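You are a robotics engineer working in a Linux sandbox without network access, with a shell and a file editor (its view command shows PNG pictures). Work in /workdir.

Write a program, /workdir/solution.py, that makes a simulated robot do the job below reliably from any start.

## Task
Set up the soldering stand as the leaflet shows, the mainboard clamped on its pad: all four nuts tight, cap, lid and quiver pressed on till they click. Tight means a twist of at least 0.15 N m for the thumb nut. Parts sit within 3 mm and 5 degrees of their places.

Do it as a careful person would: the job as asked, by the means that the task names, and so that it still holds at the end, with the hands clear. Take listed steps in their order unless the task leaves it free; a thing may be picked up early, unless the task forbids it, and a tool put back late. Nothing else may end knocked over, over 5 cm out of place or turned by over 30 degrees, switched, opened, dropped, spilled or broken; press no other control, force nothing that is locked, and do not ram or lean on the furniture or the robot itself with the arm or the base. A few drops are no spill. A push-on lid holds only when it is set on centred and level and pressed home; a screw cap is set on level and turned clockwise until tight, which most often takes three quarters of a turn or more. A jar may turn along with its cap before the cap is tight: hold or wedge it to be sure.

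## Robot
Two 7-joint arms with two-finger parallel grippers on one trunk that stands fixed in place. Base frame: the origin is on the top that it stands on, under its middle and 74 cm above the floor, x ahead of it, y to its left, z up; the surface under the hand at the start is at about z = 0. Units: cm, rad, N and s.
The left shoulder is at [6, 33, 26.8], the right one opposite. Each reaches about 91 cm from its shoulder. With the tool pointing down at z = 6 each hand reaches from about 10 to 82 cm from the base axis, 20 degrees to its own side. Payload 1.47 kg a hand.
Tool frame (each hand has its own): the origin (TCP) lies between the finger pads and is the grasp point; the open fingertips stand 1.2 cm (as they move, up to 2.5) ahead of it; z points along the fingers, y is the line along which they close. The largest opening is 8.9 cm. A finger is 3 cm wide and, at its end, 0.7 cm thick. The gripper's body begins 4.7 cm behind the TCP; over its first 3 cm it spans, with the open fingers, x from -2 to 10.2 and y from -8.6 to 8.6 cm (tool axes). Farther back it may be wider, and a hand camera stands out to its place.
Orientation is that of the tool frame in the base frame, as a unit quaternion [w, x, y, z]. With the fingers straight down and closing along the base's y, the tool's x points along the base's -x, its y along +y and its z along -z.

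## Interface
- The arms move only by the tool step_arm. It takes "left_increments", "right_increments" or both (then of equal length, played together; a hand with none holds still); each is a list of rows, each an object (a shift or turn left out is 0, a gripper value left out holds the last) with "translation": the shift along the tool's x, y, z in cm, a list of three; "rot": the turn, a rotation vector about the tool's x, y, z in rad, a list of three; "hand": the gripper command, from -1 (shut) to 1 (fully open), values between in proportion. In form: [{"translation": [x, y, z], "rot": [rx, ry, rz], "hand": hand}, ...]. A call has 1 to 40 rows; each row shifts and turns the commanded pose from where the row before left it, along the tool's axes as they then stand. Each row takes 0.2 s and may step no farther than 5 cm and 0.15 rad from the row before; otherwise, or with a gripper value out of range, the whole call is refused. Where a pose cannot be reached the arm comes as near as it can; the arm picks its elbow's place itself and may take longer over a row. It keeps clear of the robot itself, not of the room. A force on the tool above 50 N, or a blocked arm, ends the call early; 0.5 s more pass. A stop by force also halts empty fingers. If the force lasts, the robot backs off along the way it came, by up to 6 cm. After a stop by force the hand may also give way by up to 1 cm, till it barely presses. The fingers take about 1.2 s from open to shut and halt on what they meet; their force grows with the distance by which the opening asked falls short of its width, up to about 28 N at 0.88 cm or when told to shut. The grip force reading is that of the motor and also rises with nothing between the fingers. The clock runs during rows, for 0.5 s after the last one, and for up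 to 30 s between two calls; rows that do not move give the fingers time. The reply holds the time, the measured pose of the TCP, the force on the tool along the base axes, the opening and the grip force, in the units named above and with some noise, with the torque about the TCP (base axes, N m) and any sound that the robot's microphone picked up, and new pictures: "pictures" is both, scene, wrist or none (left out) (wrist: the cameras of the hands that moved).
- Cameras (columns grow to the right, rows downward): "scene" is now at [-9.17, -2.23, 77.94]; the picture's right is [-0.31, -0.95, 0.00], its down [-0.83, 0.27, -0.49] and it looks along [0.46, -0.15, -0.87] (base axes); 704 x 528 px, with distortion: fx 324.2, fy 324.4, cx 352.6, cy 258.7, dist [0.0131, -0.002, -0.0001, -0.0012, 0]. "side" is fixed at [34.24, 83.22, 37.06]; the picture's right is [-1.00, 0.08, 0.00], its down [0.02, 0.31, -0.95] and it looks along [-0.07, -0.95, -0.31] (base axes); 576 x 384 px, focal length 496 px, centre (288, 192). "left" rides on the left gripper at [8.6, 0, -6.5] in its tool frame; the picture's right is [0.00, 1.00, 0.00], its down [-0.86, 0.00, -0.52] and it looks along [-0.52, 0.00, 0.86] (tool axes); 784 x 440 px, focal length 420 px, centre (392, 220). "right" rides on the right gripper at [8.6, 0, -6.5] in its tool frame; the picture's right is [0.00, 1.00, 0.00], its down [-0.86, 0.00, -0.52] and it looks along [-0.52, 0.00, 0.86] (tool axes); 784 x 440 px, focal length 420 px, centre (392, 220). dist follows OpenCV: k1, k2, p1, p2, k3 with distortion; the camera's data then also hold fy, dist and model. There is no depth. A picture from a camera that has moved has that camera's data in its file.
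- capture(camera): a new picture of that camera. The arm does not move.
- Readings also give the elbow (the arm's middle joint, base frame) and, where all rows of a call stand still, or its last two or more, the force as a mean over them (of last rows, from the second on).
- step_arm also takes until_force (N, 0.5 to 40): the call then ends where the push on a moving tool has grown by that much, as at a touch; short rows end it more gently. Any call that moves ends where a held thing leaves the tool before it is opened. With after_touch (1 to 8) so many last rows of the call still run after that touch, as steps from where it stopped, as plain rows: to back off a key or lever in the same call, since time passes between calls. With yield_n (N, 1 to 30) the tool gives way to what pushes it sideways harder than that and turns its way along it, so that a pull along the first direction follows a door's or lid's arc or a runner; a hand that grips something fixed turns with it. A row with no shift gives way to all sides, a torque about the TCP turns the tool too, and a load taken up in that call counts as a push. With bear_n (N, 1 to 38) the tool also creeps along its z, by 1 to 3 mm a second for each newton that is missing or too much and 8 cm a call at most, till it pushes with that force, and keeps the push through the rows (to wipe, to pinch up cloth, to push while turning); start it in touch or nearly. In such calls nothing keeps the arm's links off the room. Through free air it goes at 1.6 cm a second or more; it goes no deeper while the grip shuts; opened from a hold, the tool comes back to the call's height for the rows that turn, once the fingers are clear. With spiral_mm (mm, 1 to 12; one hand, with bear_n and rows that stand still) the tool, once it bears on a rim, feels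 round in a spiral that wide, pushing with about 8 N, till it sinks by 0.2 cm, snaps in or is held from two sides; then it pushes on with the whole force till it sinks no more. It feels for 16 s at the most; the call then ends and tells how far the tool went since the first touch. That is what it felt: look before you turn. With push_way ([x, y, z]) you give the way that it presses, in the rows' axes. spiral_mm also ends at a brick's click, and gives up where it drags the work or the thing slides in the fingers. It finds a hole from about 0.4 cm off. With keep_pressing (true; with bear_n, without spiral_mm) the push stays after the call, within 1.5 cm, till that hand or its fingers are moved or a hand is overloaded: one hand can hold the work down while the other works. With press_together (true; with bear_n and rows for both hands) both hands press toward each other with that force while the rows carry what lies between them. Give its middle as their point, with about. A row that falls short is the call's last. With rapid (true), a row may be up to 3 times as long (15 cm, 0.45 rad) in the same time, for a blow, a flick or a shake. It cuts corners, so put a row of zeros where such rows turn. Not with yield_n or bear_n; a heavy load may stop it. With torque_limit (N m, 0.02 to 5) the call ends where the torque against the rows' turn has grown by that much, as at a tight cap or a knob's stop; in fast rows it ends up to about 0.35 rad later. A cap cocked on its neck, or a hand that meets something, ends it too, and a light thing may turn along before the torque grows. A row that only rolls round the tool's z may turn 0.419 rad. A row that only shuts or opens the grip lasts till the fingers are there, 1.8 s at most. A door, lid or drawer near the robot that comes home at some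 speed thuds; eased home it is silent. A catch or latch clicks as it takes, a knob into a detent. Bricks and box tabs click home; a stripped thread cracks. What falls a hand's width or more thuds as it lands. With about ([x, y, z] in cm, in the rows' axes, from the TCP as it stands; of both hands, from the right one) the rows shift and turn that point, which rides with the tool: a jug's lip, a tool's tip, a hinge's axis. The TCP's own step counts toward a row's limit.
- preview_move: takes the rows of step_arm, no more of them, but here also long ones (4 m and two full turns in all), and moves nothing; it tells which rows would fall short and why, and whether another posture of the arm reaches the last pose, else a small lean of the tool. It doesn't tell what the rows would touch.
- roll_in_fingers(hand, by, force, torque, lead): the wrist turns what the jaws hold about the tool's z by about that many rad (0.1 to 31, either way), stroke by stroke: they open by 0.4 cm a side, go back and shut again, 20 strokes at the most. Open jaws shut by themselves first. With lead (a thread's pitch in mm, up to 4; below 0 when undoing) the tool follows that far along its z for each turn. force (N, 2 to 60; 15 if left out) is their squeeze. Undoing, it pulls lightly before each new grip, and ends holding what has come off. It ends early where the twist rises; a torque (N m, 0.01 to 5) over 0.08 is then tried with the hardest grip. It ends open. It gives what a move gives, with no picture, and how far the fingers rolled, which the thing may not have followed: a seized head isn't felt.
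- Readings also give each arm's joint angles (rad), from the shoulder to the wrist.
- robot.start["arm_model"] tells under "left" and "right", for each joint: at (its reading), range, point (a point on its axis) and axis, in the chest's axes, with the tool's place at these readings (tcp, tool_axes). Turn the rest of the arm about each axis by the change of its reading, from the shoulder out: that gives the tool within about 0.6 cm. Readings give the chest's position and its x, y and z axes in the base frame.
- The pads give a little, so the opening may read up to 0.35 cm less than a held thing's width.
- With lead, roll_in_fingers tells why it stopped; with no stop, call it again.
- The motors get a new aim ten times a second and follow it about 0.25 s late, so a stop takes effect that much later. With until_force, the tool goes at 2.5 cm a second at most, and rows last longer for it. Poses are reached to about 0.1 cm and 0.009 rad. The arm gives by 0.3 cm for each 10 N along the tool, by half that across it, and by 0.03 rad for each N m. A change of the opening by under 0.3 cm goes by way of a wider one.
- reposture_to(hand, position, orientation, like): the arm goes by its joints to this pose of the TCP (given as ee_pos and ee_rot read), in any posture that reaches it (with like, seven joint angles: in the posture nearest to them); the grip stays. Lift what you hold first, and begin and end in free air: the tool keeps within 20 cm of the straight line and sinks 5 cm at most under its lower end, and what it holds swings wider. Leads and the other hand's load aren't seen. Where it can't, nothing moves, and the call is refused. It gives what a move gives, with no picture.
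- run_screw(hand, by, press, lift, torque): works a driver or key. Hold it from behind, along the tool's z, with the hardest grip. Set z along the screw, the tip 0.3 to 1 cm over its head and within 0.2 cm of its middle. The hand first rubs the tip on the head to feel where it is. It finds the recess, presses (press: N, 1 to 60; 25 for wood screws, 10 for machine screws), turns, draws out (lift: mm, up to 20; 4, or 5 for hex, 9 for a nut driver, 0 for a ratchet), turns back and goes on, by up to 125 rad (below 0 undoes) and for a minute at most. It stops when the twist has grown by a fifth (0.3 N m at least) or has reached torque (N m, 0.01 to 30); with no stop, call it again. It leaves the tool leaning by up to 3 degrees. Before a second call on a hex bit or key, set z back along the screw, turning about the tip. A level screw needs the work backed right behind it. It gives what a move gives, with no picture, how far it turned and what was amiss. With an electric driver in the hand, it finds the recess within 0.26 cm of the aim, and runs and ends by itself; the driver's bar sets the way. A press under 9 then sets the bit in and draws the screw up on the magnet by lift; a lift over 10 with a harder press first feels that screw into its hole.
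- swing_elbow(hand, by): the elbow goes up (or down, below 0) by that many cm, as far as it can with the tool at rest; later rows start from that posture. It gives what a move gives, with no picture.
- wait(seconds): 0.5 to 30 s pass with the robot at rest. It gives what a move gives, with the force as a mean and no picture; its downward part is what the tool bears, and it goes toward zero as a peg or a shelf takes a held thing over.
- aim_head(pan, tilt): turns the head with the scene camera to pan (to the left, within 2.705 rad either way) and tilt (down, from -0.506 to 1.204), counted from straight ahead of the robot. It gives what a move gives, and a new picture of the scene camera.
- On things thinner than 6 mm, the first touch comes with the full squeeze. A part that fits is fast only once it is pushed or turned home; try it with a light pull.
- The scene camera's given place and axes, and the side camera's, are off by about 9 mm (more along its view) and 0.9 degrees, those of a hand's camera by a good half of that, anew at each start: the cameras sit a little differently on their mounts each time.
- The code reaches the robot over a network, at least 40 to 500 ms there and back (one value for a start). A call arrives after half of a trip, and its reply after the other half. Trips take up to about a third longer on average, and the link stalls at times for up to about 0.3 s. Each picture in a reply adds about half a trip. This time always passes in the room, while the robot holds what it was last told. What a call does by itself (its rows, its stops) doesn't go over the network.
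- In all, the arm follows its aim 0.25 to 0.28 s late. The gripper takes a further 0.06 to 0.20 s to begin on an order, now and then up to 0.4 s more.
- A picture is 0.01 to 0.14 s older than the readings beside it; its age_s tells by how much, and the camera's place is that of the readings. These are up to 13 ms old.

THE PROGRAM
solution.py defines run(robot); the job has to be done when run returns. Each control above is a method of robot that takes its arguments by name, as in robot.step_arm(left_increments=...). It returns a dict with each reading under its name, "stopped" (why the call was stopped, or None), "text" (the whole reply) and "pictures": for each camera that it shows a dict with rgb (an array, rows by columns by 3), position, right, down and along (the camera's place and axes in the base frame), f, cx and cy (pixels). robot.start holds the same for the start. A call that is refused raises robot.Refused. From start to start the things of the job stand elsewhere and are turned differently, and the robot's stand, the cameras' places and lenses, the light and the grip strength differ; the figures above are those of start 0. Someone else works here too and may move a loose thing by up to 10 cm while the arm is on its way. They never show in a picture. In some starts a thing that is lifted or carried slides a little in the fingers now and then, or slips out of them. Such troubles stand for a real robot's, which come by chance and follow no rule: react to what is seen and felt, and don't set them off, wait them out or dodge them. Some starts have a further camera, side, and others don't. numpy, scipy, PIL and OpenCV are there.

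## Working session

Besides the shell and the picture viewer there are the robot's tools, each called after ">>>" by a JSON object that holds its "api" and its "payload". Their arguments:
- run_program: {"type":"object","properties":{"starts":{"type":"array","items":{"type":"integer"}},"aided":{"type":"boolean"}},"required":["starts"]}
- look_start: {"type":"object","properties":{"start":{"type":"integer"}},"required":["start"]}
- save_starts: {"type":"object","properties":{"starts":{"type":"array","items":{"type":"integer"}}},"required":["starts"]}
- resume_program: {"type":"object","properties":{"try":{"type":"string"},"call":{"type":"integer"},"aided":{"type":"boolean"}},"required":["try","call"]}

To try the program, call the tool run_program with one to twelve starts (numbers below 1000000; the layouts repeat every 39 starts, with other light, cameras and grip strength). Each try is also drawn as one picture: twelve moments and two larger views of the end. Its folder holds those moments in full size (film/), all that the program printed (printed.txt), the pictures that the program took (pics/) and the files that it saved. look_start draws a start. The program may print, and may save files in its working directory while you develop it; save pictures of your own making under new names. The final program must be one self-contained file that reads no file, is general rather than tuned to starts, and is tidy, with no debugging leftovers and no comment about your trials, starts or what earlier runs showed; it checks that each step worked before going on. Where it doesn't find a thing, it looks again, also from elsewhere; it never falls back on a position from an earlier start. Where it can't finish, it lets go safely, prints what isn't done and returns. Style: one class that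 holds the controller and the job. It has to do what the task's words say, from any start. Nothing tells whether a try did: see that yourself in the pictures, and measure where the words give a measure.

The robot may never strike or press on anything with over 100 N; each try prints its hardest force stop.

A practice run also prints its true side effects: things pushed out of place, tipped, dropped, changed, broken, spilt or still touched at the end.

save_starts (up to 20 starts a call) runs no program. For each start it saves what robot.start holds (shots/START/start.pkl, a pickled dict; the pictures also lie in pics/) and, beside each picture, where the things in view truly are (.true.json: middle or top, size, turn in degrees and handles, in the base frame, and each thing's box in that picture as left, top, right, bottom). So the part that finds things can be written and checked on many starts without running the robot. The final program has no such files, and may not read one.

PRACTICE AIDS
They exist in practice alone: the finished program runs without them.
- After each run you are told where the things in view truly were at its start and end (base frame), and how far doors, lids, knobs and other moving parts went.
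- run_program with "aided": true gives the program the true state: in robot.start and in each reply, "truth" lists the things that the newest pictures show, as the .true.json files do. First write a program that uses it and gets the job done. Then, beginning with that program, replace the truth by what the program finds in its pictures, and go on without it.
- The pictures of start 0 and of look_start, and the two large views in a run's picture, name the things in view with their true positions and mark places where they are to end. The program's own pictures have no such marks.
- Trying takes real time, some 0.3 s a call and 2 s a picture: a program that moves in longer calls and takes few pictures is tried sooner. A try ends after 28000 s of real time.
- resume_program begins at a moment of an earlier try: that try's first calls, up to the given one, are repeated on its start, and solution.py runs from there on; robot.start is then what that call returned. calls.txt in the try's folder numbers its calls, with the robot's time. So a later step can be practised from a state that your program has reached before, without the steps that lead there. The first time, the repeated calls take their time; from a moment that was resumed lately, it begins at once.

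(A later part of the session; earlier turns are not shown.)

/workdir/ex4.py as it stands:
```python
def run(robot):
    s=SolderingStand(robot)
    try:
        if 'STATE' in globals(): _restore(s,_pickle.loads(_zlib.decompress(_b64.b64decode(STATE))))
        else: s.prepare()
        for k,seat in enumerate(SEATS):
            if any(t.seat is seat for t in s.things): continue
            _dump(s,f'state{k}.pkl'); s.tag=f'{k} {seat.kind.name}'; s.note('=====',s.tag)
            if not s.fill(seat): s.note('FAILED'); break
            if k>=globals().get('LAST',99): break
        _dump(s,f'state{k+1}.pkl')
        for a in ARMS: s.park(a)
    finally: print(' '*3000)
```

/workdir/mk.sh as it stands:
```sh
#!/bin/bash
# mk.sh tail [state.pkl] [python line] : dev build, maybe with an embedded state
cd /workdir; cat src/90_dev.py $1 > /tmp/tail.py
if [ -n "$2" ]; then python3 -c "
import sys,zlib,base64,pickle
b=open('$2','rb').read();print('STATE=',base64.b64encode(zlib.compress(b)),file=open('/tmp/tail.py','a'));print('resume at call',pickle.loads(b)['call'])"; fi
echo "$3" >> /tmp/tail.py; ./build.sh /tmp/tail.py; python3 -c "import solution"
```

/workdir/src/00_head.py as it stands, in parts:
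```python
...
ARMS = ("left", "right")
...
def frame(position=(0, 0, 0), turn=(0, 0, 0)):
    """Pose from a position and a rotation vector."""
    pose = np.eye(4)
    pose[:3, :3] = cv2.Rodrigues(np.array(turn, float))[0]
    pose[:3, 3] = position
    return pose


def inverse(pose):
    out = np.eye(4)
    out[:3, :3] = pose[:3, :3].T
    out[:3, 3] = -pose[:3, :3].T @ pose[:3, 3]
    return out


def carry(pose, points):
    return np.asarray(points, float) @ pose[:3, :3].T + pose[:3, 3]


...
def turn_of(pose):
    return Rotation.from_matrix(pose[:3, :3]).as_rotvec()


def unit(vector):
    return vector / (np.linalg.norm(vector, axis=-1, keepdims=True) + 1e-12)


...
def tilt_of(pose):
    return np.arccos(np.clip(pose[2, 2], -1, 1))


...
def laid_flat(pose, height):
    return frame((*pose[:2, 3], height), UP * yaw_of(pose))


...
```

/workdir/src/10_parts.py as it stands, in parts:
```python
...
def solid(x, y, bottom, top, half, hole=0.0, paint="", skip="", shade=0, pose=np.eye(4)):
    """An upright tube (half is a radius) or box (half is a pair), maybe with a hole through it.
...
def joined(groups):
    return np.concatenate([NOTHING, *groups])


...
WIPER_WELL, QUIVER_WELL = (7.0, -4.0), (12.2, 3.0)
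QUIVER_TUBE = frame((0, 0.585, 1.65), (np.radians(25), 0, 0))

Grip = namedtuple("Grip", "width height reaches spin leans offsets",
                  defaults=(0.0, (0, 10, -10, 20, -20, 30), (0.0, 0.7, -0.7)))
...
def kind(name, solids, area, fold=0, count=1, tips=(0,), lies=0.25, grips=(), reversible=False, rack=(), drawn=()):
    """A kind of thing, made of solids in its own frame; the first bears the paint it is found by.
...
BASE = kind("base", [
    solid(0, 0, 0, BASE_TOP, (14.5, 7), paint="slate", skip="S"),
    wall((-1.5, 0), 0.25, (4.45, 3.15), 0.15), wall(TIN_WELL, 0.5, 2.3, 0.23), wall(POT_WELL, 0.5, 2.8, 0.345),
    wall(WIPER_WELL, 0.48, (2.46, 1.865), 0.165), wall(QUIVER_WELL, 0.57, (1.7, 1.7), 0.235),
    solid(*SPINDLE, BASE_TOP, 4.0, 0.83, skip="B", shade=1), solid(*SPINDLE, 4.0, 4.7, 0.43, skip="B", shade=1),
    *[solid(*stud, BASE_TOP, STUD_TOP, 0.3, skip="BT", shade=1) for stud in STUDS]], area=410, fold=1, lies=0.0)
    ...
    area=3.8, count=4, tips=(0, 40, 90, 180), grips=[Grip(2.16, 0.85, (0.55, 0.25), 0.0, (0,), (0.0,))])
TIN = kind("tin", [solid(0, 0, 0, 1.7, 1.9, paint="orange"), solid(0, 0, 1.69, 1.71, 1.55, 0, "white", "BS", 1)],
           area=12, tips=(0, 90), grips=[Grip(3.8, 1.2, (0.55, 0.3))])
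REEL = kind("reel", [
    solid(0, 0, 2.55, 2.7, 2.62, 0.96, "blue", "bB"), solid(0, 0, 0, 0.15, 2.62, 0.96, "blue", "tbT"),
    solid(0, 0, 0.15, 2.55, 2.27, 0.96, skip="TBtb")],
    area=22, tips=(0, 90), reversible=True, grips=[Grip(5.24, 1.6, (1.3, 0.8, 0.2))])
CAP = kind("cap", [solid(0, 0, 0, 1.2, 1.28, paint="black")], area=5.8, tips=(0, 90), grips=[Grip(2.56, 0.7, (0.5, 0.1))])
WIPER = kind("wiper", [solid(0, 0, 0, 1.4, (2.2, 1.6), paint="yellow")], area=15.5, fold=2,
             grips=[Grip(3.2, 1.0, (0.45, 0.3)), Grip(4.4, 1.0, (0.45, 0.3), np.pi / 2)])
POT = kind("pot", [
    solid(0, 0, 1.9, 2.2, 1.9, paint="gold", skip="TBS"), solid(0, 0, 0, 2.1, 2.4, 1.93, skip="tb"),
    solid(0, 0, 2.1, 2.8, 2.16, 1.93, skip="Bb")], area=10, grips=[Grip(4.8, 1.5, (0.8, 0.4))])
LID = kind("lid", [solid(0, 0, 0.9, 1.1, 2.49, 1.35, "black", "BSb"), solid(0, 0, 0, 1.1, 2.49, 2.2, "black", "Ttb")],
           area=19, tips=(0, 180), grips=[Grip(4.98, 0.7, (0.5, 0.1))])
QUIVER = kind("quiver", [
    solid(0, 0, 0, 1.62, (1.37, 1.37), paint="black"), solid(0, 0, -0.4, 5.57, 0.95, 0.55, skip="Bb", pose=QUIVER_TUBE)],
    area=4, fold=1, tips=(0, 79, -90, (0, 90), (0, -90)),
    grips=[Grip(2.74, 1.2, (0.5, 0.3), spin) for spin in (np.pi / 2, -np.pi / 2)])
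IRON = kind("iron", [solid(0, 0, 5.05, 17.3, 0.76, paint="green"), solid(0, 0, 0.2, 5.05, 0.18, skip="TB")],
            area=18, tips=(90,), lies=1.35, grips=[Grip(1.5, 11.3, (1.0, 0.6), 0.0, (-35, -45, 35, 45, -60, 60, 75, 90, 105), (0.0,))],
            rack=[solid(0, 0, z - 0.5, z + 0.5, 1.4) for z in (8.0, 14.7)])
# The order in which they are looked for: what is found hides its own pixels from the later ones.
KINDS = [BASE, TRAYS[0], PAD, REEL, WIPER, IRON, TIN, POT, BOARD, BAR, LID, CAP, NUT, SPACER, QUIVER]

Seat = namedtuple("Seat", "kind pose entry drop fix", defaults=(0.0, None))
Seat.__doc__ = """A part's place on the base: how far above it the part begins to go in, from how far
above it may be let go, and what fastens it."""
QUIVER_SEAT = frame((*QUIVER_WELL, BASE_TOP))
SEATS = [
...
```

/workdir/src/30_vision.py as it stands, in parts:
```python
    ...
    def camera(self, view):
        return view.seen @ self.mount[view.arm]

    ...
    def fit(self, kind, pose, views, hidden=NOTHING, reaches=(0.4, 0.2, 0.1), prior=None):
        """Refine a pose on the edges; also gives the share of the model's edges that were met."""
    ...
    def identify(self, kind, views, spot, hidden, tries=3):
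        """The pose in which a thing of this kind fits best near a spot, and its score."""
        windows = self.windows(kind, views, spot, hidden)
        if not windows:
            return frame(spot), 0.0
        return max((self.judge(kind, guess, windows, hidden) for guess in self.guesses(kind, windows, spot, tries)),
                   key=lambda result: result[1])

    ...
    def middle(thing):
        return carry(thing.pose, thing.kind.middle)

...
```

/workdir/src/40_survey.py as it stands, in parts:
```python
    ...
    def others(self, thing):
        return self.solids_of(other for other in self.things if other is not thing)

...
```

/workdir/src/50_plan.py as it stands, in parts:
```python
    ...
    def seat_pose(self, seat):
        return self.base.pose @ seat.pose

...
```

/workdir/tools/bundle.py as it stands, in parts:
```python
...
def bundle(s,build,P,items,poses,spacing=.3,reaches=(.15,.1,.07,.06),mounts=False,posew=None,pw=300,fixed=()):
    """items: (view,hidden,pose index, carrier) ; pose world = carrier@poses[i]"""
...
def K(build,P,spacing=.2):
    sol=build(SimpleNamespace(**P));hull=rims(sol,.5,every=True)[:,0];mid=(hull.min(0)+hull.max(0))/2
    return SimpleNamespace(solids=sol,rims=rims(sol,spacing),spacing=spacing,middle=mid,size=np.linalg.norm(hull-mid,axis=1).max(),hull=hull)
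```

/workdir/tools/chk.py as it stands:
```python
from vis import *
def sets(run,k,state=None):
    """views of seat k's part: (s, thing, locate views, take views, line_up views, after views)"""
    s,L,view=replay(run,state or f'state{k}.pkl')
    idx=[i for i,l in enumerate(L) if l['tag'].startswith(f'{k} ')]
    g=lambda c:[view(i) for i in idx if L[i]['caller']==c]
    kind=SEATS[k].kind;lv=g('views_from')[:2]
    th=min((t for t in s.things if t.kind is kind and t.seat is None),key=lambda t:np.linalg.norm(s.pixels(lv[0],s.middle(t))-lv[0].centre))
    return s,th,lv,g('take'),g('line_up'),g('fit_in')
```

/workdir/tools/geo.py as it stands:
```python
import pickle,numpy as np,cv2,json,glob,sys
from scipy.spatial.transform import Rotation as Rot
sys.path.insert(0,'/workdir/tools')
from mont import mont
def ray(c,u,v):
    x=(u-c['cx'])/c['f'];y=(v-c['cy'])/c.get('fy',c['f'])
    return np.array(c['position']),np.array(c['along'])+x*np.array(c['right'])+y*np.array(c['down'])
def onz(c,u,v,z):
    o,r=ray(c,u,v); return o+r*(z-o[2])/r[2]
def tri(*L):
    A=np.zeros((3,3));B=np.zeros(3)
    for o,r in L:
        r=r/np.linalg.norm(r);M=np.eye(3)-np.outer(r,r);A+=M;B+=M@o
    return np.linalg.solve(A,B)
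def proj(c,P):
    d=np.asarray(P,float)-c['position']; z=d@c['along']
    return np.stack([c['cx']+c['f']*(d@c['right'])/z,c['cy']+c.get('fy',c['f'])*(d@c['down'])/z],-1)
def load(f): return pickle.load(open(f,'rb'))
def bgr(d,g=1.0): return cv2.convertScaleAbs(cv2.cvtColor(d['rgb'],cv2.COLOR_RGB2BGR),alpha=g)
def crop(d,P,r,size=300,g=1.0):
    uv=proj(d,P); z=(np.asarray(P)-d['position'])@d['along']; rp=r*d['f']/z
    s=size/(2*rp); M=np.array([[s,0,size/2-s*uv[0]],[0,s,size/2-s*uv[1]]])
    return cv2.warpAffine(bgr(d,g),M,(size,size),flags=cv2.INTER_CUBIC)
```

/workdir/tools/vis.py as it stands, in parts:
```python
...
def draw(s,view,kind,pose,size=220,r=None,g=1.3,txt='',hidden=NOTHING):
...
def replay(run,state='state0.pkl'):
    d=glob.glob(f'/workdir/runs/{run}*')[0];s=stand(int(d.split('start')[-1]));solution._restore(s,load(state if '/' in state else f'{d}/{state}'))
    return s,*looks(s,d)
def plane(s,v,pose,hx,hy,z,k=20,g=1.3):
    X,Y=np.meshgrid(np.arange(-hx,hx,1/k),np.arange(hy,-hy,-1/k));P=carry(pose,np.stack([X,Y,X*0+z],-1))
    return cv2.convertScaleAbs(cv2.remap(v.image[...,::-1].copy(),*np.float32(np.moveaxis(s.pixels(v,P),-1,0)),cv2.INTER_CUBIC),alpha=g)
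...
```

View /workdir/view/a.png

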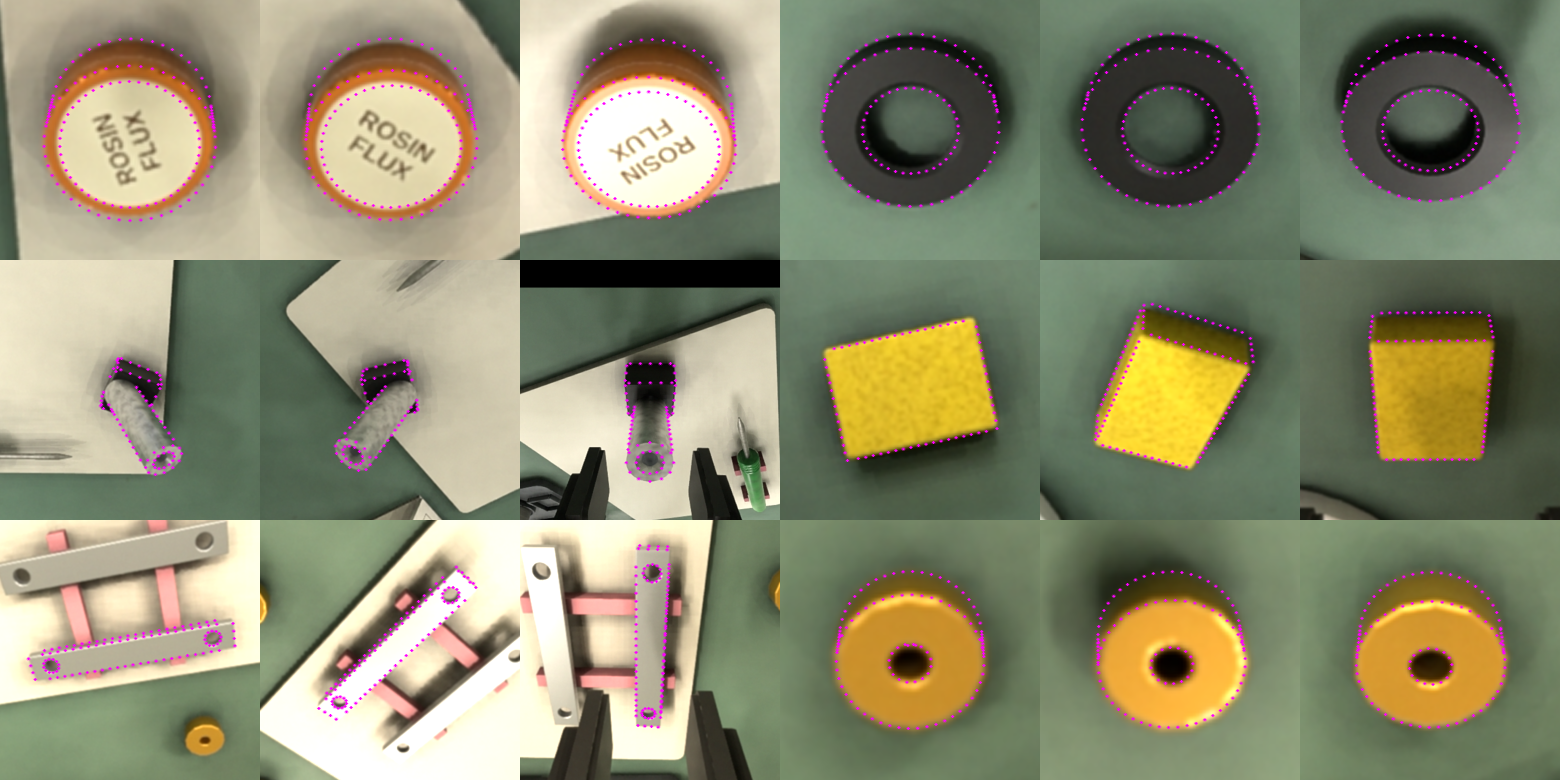

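```bash
cd /workdir && cat > tools/m4.py <<'E'
from chk import *
from bundle import *
def multi(kind,cases,build,P,fixed=(),spacing=.2,reaches=(.2,.15,.1,.07,.06),show=True):
    items=[];poses=[];s0=None
    for n,(run,k) in enumerate(cases):
        s,th,lv,tv,uv,av=sets(run,k)
        pose,sc=s.identify(kind,lv,s.middle(th),s.others(th));vs=lv+tv[:1]
        for v in vs: v.seen=s.camera(v)
        if kind is not IRON: pose=laid_flat(pose,pose[2,3]) if pose[2,2]>0 else pose
        poses.append(pose);items+=[(v,s.others(th),n) for v in vs]
    s.mount={a:np.eye(4) for a in ARMS}
    P,poses=bundle(s,build,P,items,poses,spacing,reaches,posew=[0,0,100,1e6,1e6,0] if kind is not IRON else [0,0,0,0,0,0],fixed=fixed,pw=100)
    print([p[:3,3] for p in poses]);k=K(build,P,spacing)
    return [draw(s,v,k,poses[i],260,g=1.6,hidden=h) for v,h,i in items]
if __name__=='__main__':
  ims=[]
  c=lambda k:[('011_start0',k),('011_start3',k)]
  ims+=multi(TIN,c(12),lambda p:joined([solid(0,0,p.z,p.h,p.r),solid(0,0,0,p.z,p.r0,skip='TS'),solid(0,0,p.h-.01,p.h+.002,p.rl,skip='BS',shade=1)]),dict(z=1.2,h=1.7,r=1.86,r0=1.8,rl=1.66))
  ims+=multi(LID,c(17),lambda p:joined([solid(0,0,0,p.h,p.r,p.ri,skip='t')]),dict(h=1.1,r=2.49,ri=1.35))
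  ims+=multi(POT,c(16),lambda p:joined([solid(0,0,0,p.z,p.r,p.ri,skip='tb'),solid(0,0,p.z,p.h,p.rn,p.ri,skip='Bb')]),dict(z=2.1,h=2.8,r=2.4,rn=2.16,ri=1.93))
  ims+=multi(CAP,c(14),lambda p:solid(0,0,0,p.h,p.r),dict(h=1.2,r=1.28))
  ims+=multi(REEL,c(13),lambda p:joined([solid(0,0,p.h-p.t,p.h,p.r,p.ri,skip='bB'),solid(0,0,0,p.t,p.r,p.ri,skip='tbT'),solid(0,0,p.t,p.h-p.t,p.rw,p.ri,skip='TBtb')]),dict(h=2.7,t=.15,r=2.62,ri=.96,rw=2.27))
  multi(WIPER,c(15),lambda p:solid(0,0,0,p.h,(p.a,p.b)),dict(h=1.4,a=2.2,b=1.6))
  cv2.imwrite('view/a.png',np.vstack([np.hstack(ims[i:i+6]) for i in range(0,len(ims),6)]))
E
cd tools; python3 m4.py 2>&1 | grep -v '^median'; mv view/a.png ../view/ 2>/dev/null; ls ../view
```

```text
z=0.995 h=1.688 r=1.866 r0=1.812 rl=1.611
[array([ 26.22, -40.11,   0.61]), array([ 45.31, -29.67,   0.64])]
h=0.999 r=2.496 ri=1.340
[array([ 25.53, -62.23,   0.07]), array([ 16.21, -12.06,   0.07])]
z=2.095 h=2.822 r=2.368 rn=2.151 ri=1.937
[array([ 17.25, -10.56,   0.09]), array([ 53.72, -28.93,   0.09])]
h=1.200 r=1.280
[array([ 18.94, -41.42,   0.04]), array([ 19.81, -40.35,   0.05])]
h=2.649 t=0.150 r=2.616 ri=0.964 rw=2.273
[array([ 45.32, -37.18,   0.64]), array([ 32.61, -23.56,   0.65])]
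h=1.400 a=2.181 b=1.580
[array([ 17.46, -27.2 ,  -0.03]), array([ 40.63, -23.26,   0.48])]
a.png
b.png
```

```bash
cd /workdir && sed -i "s#cv2.imwrite('view/a.png'#cv2.imwrite('/workdir/view/a.png'#; s/dict(h=1.2,r=1.28)/dict(h=1.23,r=1.27)/; s/dict(h=1.4,a=2.2,b=1.6)/dict(h=1.43,a=2.17,b=1.57)/" tools/m4.py; cd tools; python3 m4.py 2>&1 | grep -v '^median'
```

```text
z=0.995 h=1.688 r=1.866 r0=1.812 rl=1.611
[array([ 26.22, -40.11,   0.61]), array([ 45.31, -29.67,   0.64])]
h=0.999 r=2.496 ri=1.340
[array([ 25.53, -62.23,   0.07]), array([ 16.21, -12.06,   0.07])]
z=2.095 h=2.822 r=2.368 rn=2.151 ri=1.937
[array([ 17.25, -10.56,   0.09]), array([ 53.72, -28.93,   0.09])]
h=1.193 r=1.281
[array([ 18.94, -41.42,   0.05]), array([ 19.81, -40.35,   0.05])]
h=2.649 t=0.150 r=2.616 ri=0.964 rw=2.273
[array([ 45.32, -37.18,   0.64]), array([ 32.61, -23.56,   0.65])]
h=1.232 a=2.180 b=1.584
[array([ 17.45, -27.2 ,   0.12]), array([ 40.63, -23.26,   0.65])]
```

View /workdir/view/a.png

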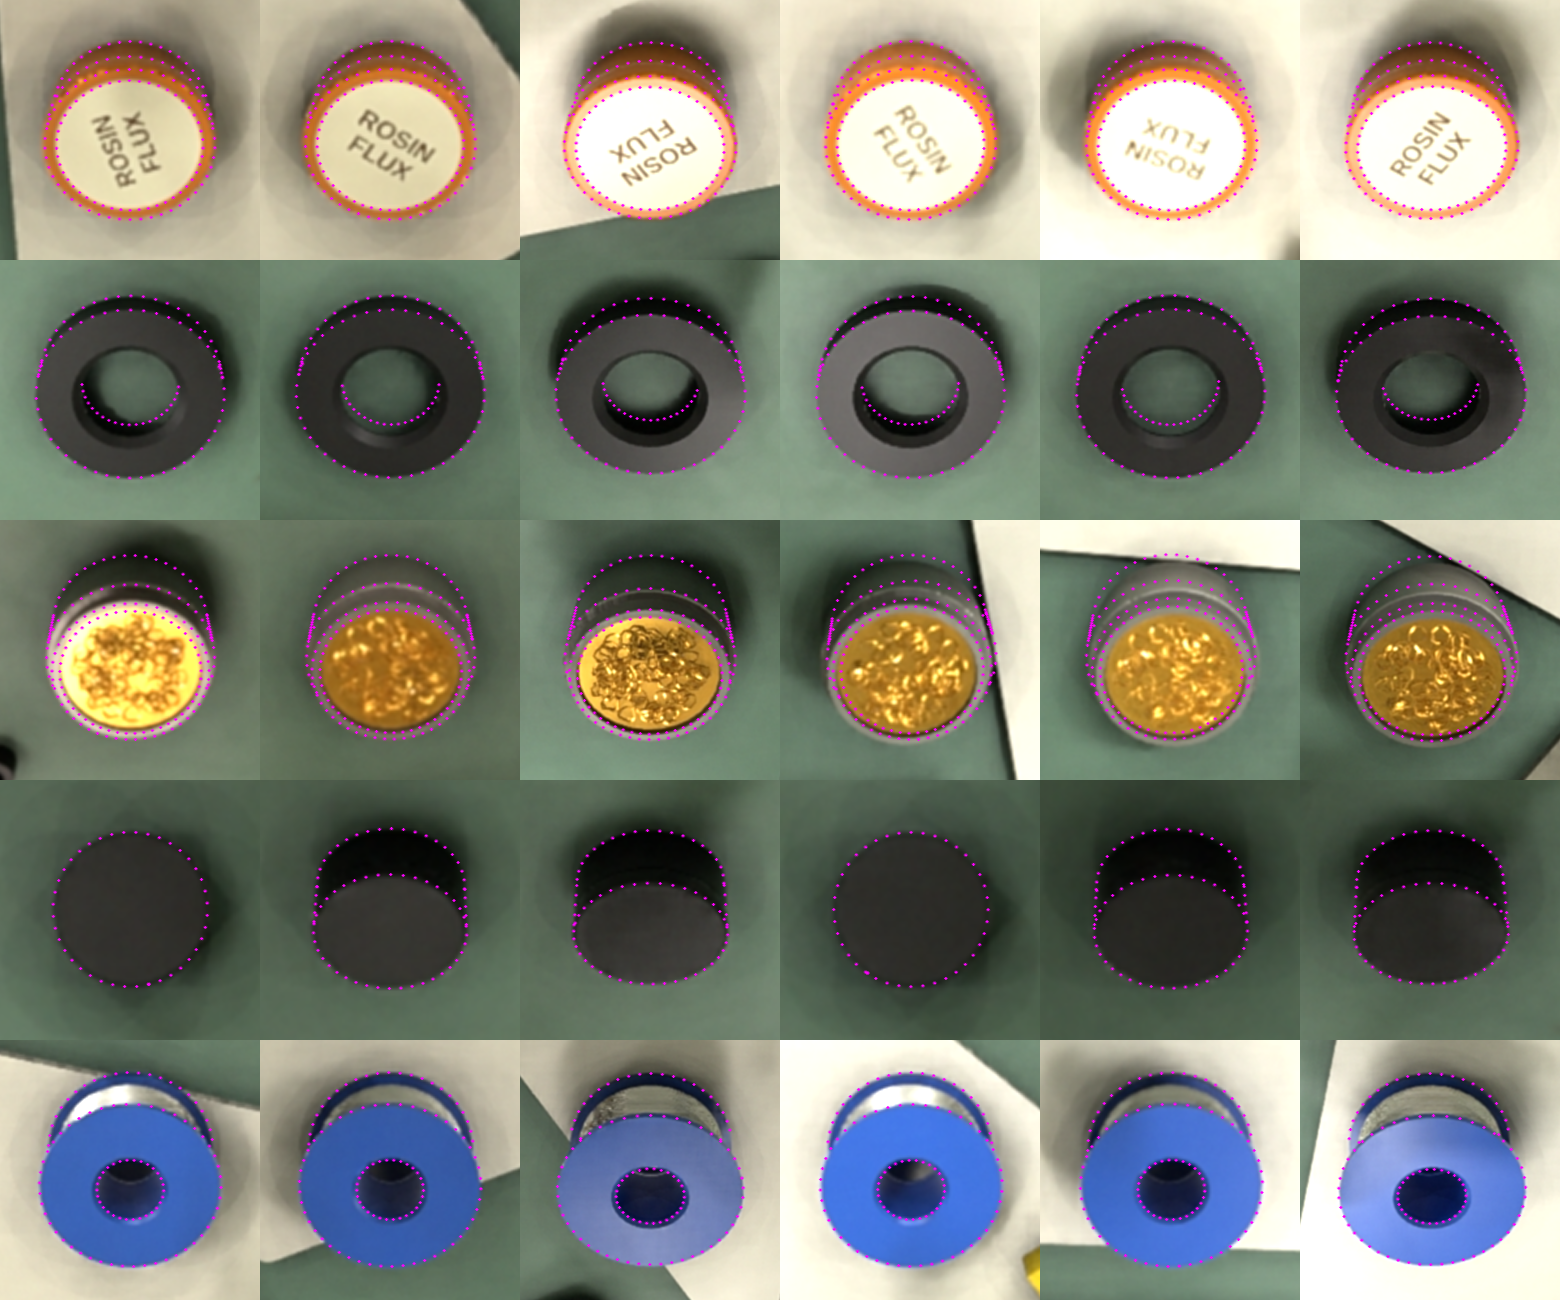

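```bash
cd /workdir/tools && cat > m5.py <<'E'
from m4 import *
c=lambda k:[('011_start0',k),('011_start3',k)]
ims=multi(LID,c(17),lambda p:joined([solid(0,0,0,p.h,p.r,2.2,skip='tb'),solid(0,0,p.z1,p.z2,2.3,p.ri,skip='TBS'),solid(0,0,p.z2,p.h,2.3,p.rc,skip='TBSb')]),dict(h=1.03,r=2.49,ri=1.34,z1=.6,z2=.86,rc=1.5))
def quiver(p):
    T=frame((0,p.y,1.65),(p.a,0,0))
    return joined([solid(0,0,0,p.h,(p.hx,p.hy)),solid(0,0,-.4,p.l,p.r,p.ri,skip='Bb',pose=T)])
ims+=multi(QUIVER,c(18),quiver,dict(h=1.62,hx=1.37,hy=1.37,y=.585,a=.436,l=5.57,r=.95,ri=.55))
cv2.imwrite('/workdir/view/a.png',np.vstack([np.hstack(ims[i:i+6]) for i in range(0,len(ims),6)]))
s,th,lv,tv,uv,av=sets('011_start0',19)
pose,sc=s.identify(IRON,lv,s.middle(th),s.others(th));pose,met=s.fit(IRON,pose,lv+tv[:1],s.others(th));print(pose,met)
rows=[]
for v in lv+tv[:1]:
    z=pose[:3,2];fl=np.eye(4);fl[:3,0]=z;e=s.camera(v)[:3,3]-carry(pose,(0,0,9));e-=z*(e@z);fl[:3,2]=unit(e);fl[:3,1]=np.cross(fl[:3,2],z);fl[:3,3]=carry(pose,(0,0,8.5))
    im=plane(s,v,fl,10,2,0,k=78)
    for x in range(-1,19): cv2.line(im,(int((x+1.5)*78),0),(int((x+1.5)*78),14),(255,0,255),1);cv2.putText(im,str(x),(int((x+1.5)*78)+3,24),0,.5,(255,0,255),1)
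    for y in (-.76,.76,-.18,.18):
        for x in range(0,1560,26): cv2.circle(im,(x,int((2-y)*78)),1,(255,0,255),-1)
    rows.append(im)
cv2.imwrite('/workdir/view/b.png',np.vstack(rows))
E
python3 m5.py 2>&1 | grep -v '^median'; python3 - <<'E'
import json,glob
for t in json.load(open(glob.glob('/workdir/shots/0/pics/*scene.true.json')[0])).get('things',[]) if isinstance(json.load(open(glob.glob('/workdir/shots/0/pics/*scene.true.json')[0])),dict) else json.load(open(glob.glob('/workdir/shots/0/pics/*scene.true.json')[0])): print(str(t)[:170])
E
```

```text
h=0.995 r=2.496 ri=1.294 z1=0.745 z2=0.748 rc=1.533
[array([ 25.53, -62.23,   0.08]), array([ 16.21, -12.06,   0.07])]
h=1.738 hx=1.380 hy=1.375 y=0.591 a=0.435 l=5.605 r=0.947 ri=0.571
[array([ 49.1 , -47.7 ,   0.62]), array([17.07, -1.65,  0.1 ])]
[[ -0.    -0.01  -1.    45.43]
 [ -1.     0.     0.   -52.28]
 [  0.     1.    -0.01   2.08]
 [  0.     0.     0.     1.  ]] 0.7282602362864644
{'name': 'soldering stand base', 'centre': [33.3, -17.0, 2.4], 'size': [29.0, 14.0, 4.8], 'yaw': -90.0, 'tilt': 0, 'foot_top_z': [0.0, 4.8], 'box': [294, 217, 408, 287]}
{'name': 'small heat pad', 'centre': [24.7, 29.1, 0.5], 'size': [8.4, 5.8, 1.0], 'yaw': 136.0, 'tilt': 0, 'foot_top_z': [0.0, 1.0], 'box': [158, 311, 201, 353]}
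{'name': 'customer mainboard', 'centre': [27.6, 5.7, 1.5], 'size': [6.3, 4.5, 0.4], 'yaw': -90.0, 'tilt': 0, 'foot_top_z': [1.3, 1.7], 'box': [260, 280, 286, 300]}
{'name': 'black spacer', 'centre': [10.5, -9.6, 0.5], 'size': [1.4, 1.4, 1.1], 'yaw': -41.0, 'tilt': 0, 'foot_top_z': [0.0, 1.1], 'box': [349, 332, 355, 340]}
{'name': 'black spacer', 'centre': [15.9, 6.8, 0.5], 'size': [1.4, 1.4, 1.1], 'yaw': 5.0, 'tilt': 0, 'foot_top_z': [0.0, 1.1], 'box': [276, 333, 284, 340]}
{'name': 'black spacer', 'centre': [36.2, 21.5, 0.5], 'size': [1.4, 1.4, 1.1], 'yaw': 85.0, 'tilt': 0, 'foot_top_z': [0.0, 1.1], 'box': [204, 278, 211, 284]}
{'name': 'black spacer', 'centre': [30.5, 14.3, 1.0], 'size': [1.4, 1.4, 1.1], 'yaw': -20.0, 'tilt': 0, 'foot_top_z': [0.5, 1.6], 'box': [235, 288, 242, 295]}
{'name': 'clamp bar', 'centre': [44.2, 10.5, 1.6], 'size': [1.4, 10.0, 0.5], 'yaw': 0.0, 'tilt': 0, 'foot_top_z': [1.3, 1.8], 'box': [225, 236, 262, 250]}
{'name': 'clamp bar', 'centre': [48.8, 10.5, 1.6], 'size': [1.4, 10.0, 0.5], 'yaw': 0.0, 'tilt': 0, 'foot_top_z': [1.3, 1.8], 'box': [222, 223, 259, 237]}
{'name': 'large solder reel', 'centre': [45.3, -37.2, 1.9], 'size': [5.2, 4.9, 2.8], 'yaw': -95.0, 'tilt': 0, 'foot_top_z': [0.5, 3.3], 'box': [393, 187, 411, 206]}
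{'name': 'sealed rosin tin', 'centre': [26.2, -40.1, 1.4], 'size': [3.8, 3.8, 1.7], 'yaw': 110.0, 'tilt': 0, 'foot_top_z': [0.5, 2.2]}
{'name': 'brass wool pot', 'centre': [17.2, -10.6, 1.4], 'size': [4.8, 4.8, 2.8], 'yaw': -174.0, 'tilt': 0, 'foot_top_z': [0.0, 2.8], 'box': [338, 298, 357, 319]}
{'name': 'tip wiper', 'centre': [17.4, -27.2, 0.7], 'size': [4.4, 3.2, 1.4], 'yaw': -122.0, 'tilt': 0, 'foot_top_z': [0.0, 1.4], 'box': [398, 281, 417, 297]}
{'name': 'cordless iron', 'centre': [36.7, -52.3, 2.1], 'size': [1.6, 1.6, 17.2], 'yaw': -90.0, 'tilt': 90, 'foot_top_z': [1.2, 2.9]}
{'name': 'thumb nut', 'centre': [35.9, 29.1, 0.7], 'size': [2.2, 2.2, 1.3], 'yaw': 8.0, 'tilt': 0, 'foot_top_z': [0.0, 1.3], 'box': [171, 286, 182, 295]}
{'name': 'thumb nut', 'centre': [34.8, 9.2, 1.2], 'size': [2.2, 2.2, 1.3], 'yaw': 146.0, 'tilt': 0, 'foot_top_z': [0.5, 1.8], 'box': [250, 266, 259, 275]}
```

View /workdir/view/b.png

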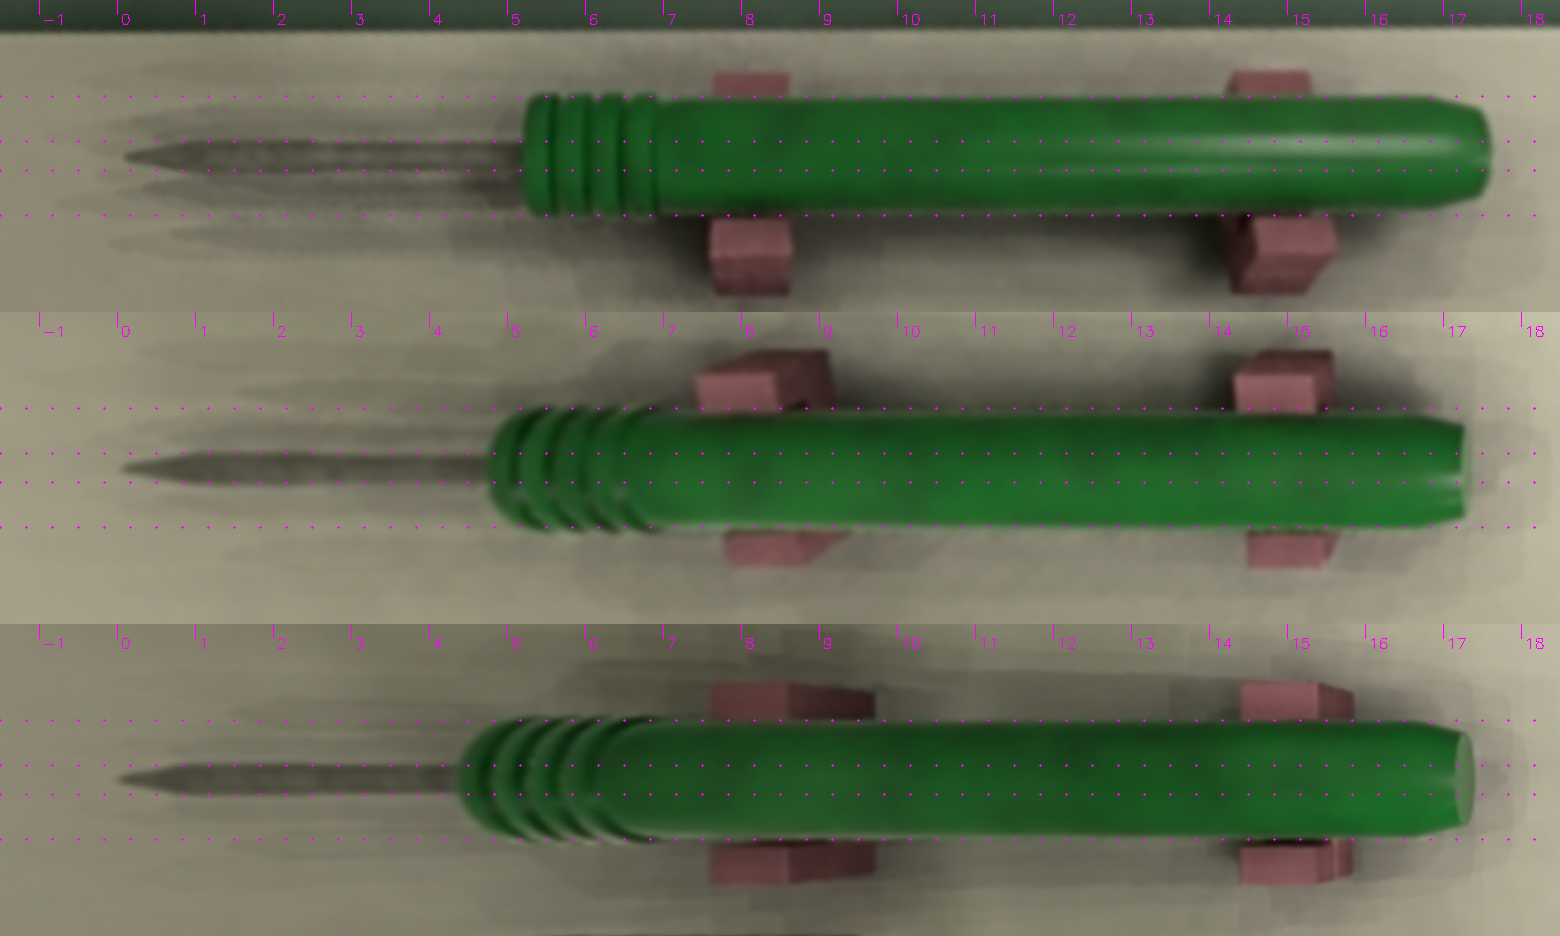

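```bash
cd /workdir && python3 - <<'E'
import re
p='src/10_parts.py';t=open(p).read()
a=t.index('TIN = kind("tin"');b=t.index('# The order in which they are looked for')
t=t[:a]+'''TIN = kind("tin", [
    solid(0, 0, 1.0, 1.69, 1.87, paint="orange"), solid(0, 0, 0, 1.0, 1.81, paint="orange", skip="T"),
    solid(0, 0, 1.68, 1.692, 1.61, 0, "white", "BS", 1)], area=12, tips=(0, 90), grips=[Grip(3.74, 1.3, (0.6, 0.4))])
REEL = kind("reel", [
    solid(0, 0, 2.53, 2.68, 2.62, 0.96, "blue", "bB"), solid(0, 0, 0, 0.15, 2.62, 0.96, "blue", "tbT"),
    solid(0, 0, 0.15, 2.53, 2.27, 0.96, skip="TBtb")],
    area=22, tips=(0, 90), reversible=True, grips=[Grip(5.24, 1.6, (1.2, 0.7, 0.2))])
CAP = kind("cap", [solid(0, 0, 0, 1.19, 1.28, paint="black")],
           area=5.8, tips=(0, 90), grips=[Grip(2.56, 0.7, (0.45, 0.2))])
WIPER = kind("wiper", [solid(0, 0, 0, 1.3, (2.18, 1.585), paint="yellow")], area=15.5, fold=2,
             grips=[Grip(3.2, 1.0, (0.35, 0.25)), Grip(4.4, 1.0, (0.35, 0.25), np.pi / 2)])
POT = kind("pot", [
    solid(0, 0, 1.9, 2.2, 1.9, paint="gold", skip="TBS"), solid(0, 0, 0, 2.1, 2.39, 1.93, skip="tb"),
    solid(0, 0, 2.1, 2.8, 2.16, 1.93, skip="Bb")], area=10, grips=[Grip(4.8, 1.5, (0.7, 0.4))])
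LID = kind("lid", [
    solid(0, 0, 0, 1.0, 2.495, 2.2, "black", "tb"), solid(0, 0, 0.7, 0.75, 2.3, 1.3, "black", "TBSb"),
    solid(0, 0, 0.75, 1.0, 2.3, 1.53, "black", "TBSb")], area=19, tips=(0, 180), grips=[Grip(4.99, 0.6, (0.4, 0.2))])
QUIVER = kind("quiver", [
    solid(0, 0, 0, 1.74, (1.375, 1.375), paint="black"), solid(0, 0, -0.4, 5.6, 0.95, 0.57, skip="Bb", pose=QUIVER_TUBE)],
    area=4, fold=1, tips=(0, 79, -90, (0, 90), (0, -90)),
    grips=[Grip(1.9, 3.3, (1.1, 0.6), spin) for spin in (-np.pi / 2, np.pi / 2)]
    + [Grip(2.75, 1.3, (0.5, 0.3), spin) for spin in (0, np.pi)])
IRON = kind("iron", [
    solid(0, 0, 5.2, 16.6, 0.755, paint="green", skip="T"), solid(0, 0, 16.6, 17.2, 0.6, paint="green", skip="BS"),
    solid(0, 0, 0.9, 5.2, 0.19, skip="TB"), solid(0, 0, 0, 0.9, 0.08, skip="TBS")], area=18, tips=(90,), lies=1.35,
    grips=[Grip(1.5, 11.4, (0.6, 0.3, 0.1), 0.0, (-35, -42, -50, -60, -75, -90, 60, 75), (0.0,))],
    rack=[solid(0, 0, z - 0.5, z + 0.5, 1.4) for z in (8.05, 14.8)])
'''+t[b:]
t=t.replace('frame((0, 0.585, 1.65)','frame((0, 0.59, 1.65)')
open(p,'w').write(t)
E
./mk.sh ex4.py; cd tools; python3 - <<'E'
from vis import *
for run,st in (('011_start0','state19.pkl'),('011_start3','state18.pkl'),('011_start2','state10.pkl')):
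    s,L,view=replay(run,st);vs=[view(len(L)-2),view(len(L)-1)]
    old=s.base.pose.copy();b,met=s.fit(BASE,old,vs,s.others(s.base),(.4,.2,.1,.07));print(run,'base',met,(b-old)[:3,3],turn_of(b@inverse(old)))
    for t in s.things:
        if t.seat is not None: t.pose=b@inverse(old)@t.pose
    s.base.pose=b
    for t in s.things:
        if t.seat is None: continue
        p,met=s.fit(t.kind,t.pose,vs,s.others(t),(.3,.2,.1,.07),(t.pose,np.eye(4),np.array([1,1,1,100,100,1.])))
        rel=inverse(s.seat_pose(t.seat))@p;print('  ',t.kind.name,rel[:3,3],round(np.degrees(tilt_of(rel)),1),round(met,2))
E
cd ..; python3 - <<'E'
import json,glob,collections
c=collections.defaultdict(set)
for n in range(39):
    for f in glob.glob(f'shots/{n}/pics/*.true.json'):
        j=json.load(open(f))
        for t in (j.get('things',[]) if isinstance(j,dict) else j): c[(t['name'],tuple(t['size']))].add(n)
for k,v in c.items(): print(k,len(v))
E
```

```text
011_start0 base 0.7276423530431123 [-0.19 -0.07 -0.01] [ 0.   -0.   -0.02]
   tin [ 0.09 -0.07  0.03] 1.1 0.82
   reel [-0.08 -0.03  0.03] 1.1 0.88
   cap [ 0.07 -0.03  0.06] 1.2 0.88
   wiper [0.05 0.03 0.07] 1.3 0.89
   pot [ 0.04  0.06 -0.24] 1.5 0.7
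   lid [-0.06  0.02  0.13] 0.3 0.78
   quiver [-0.09  0.05  0.19] 3.3 0.51
011_start3 base 0.7391097268043123 [ 0.08 -0.1   0.01] [ 0.   -0.01  0.  ]
   tin [-0.13  0.07  0.02] 0.9 0.79
   reel [-0.1   0.04  0.01] 1.4 0.85
   cap [ 0.01 -0.02  0.06] 0.6 0.88
   wiper [ 0.07 -0.    0.09] 1.6 0.87
   pot [ 0.11  0.12 -0.19] 3.8 0.51
   lid [0.05 0.11 0.11] 0.6 0.81
011_start2 base 0.7444379791015631 [-0.01 -0.05  0.02] [-0. -0.  0.]
   spacer [ 0.04 -0.07 -0.02] 1.2 0.54
   spacer [-0.1  -0.06  0.27] 0.4 0.6
   bar [ 0.08 -0.11  0.05] 2.9 0.77
   nut [0.01 0.05 0.01] 2.4 0.84
   nut [0.01 0.1  0.02] 5.0 0.8
('soldering stand base', (29.0, 14.0, 4.8)) 39
('small heat pad', (8.4, 5.8, 1.0)) 39
('customer mainboard', (6.3, 4.5, 0.4)) 39
('black spacer', (1.4, 1.4, 1.1)) 39
('clamp bar', (1.4, 10.0, 0.5)) 39
('large solder reel', (5.2, 4.9, 2.8)) 39
('sealed rosin tin', (3.8, 3.8, 1.7)) 38
('brass wool pot', (4.8, 4.8, 2.8)) 39
('tip wiper', (4.4, 3.2, 1.4)) 39
('cordless iron', (1.6, 1.6, 17.2)) 39
('thumb nut', (2.2, 2.2, 1.3)) 39
```

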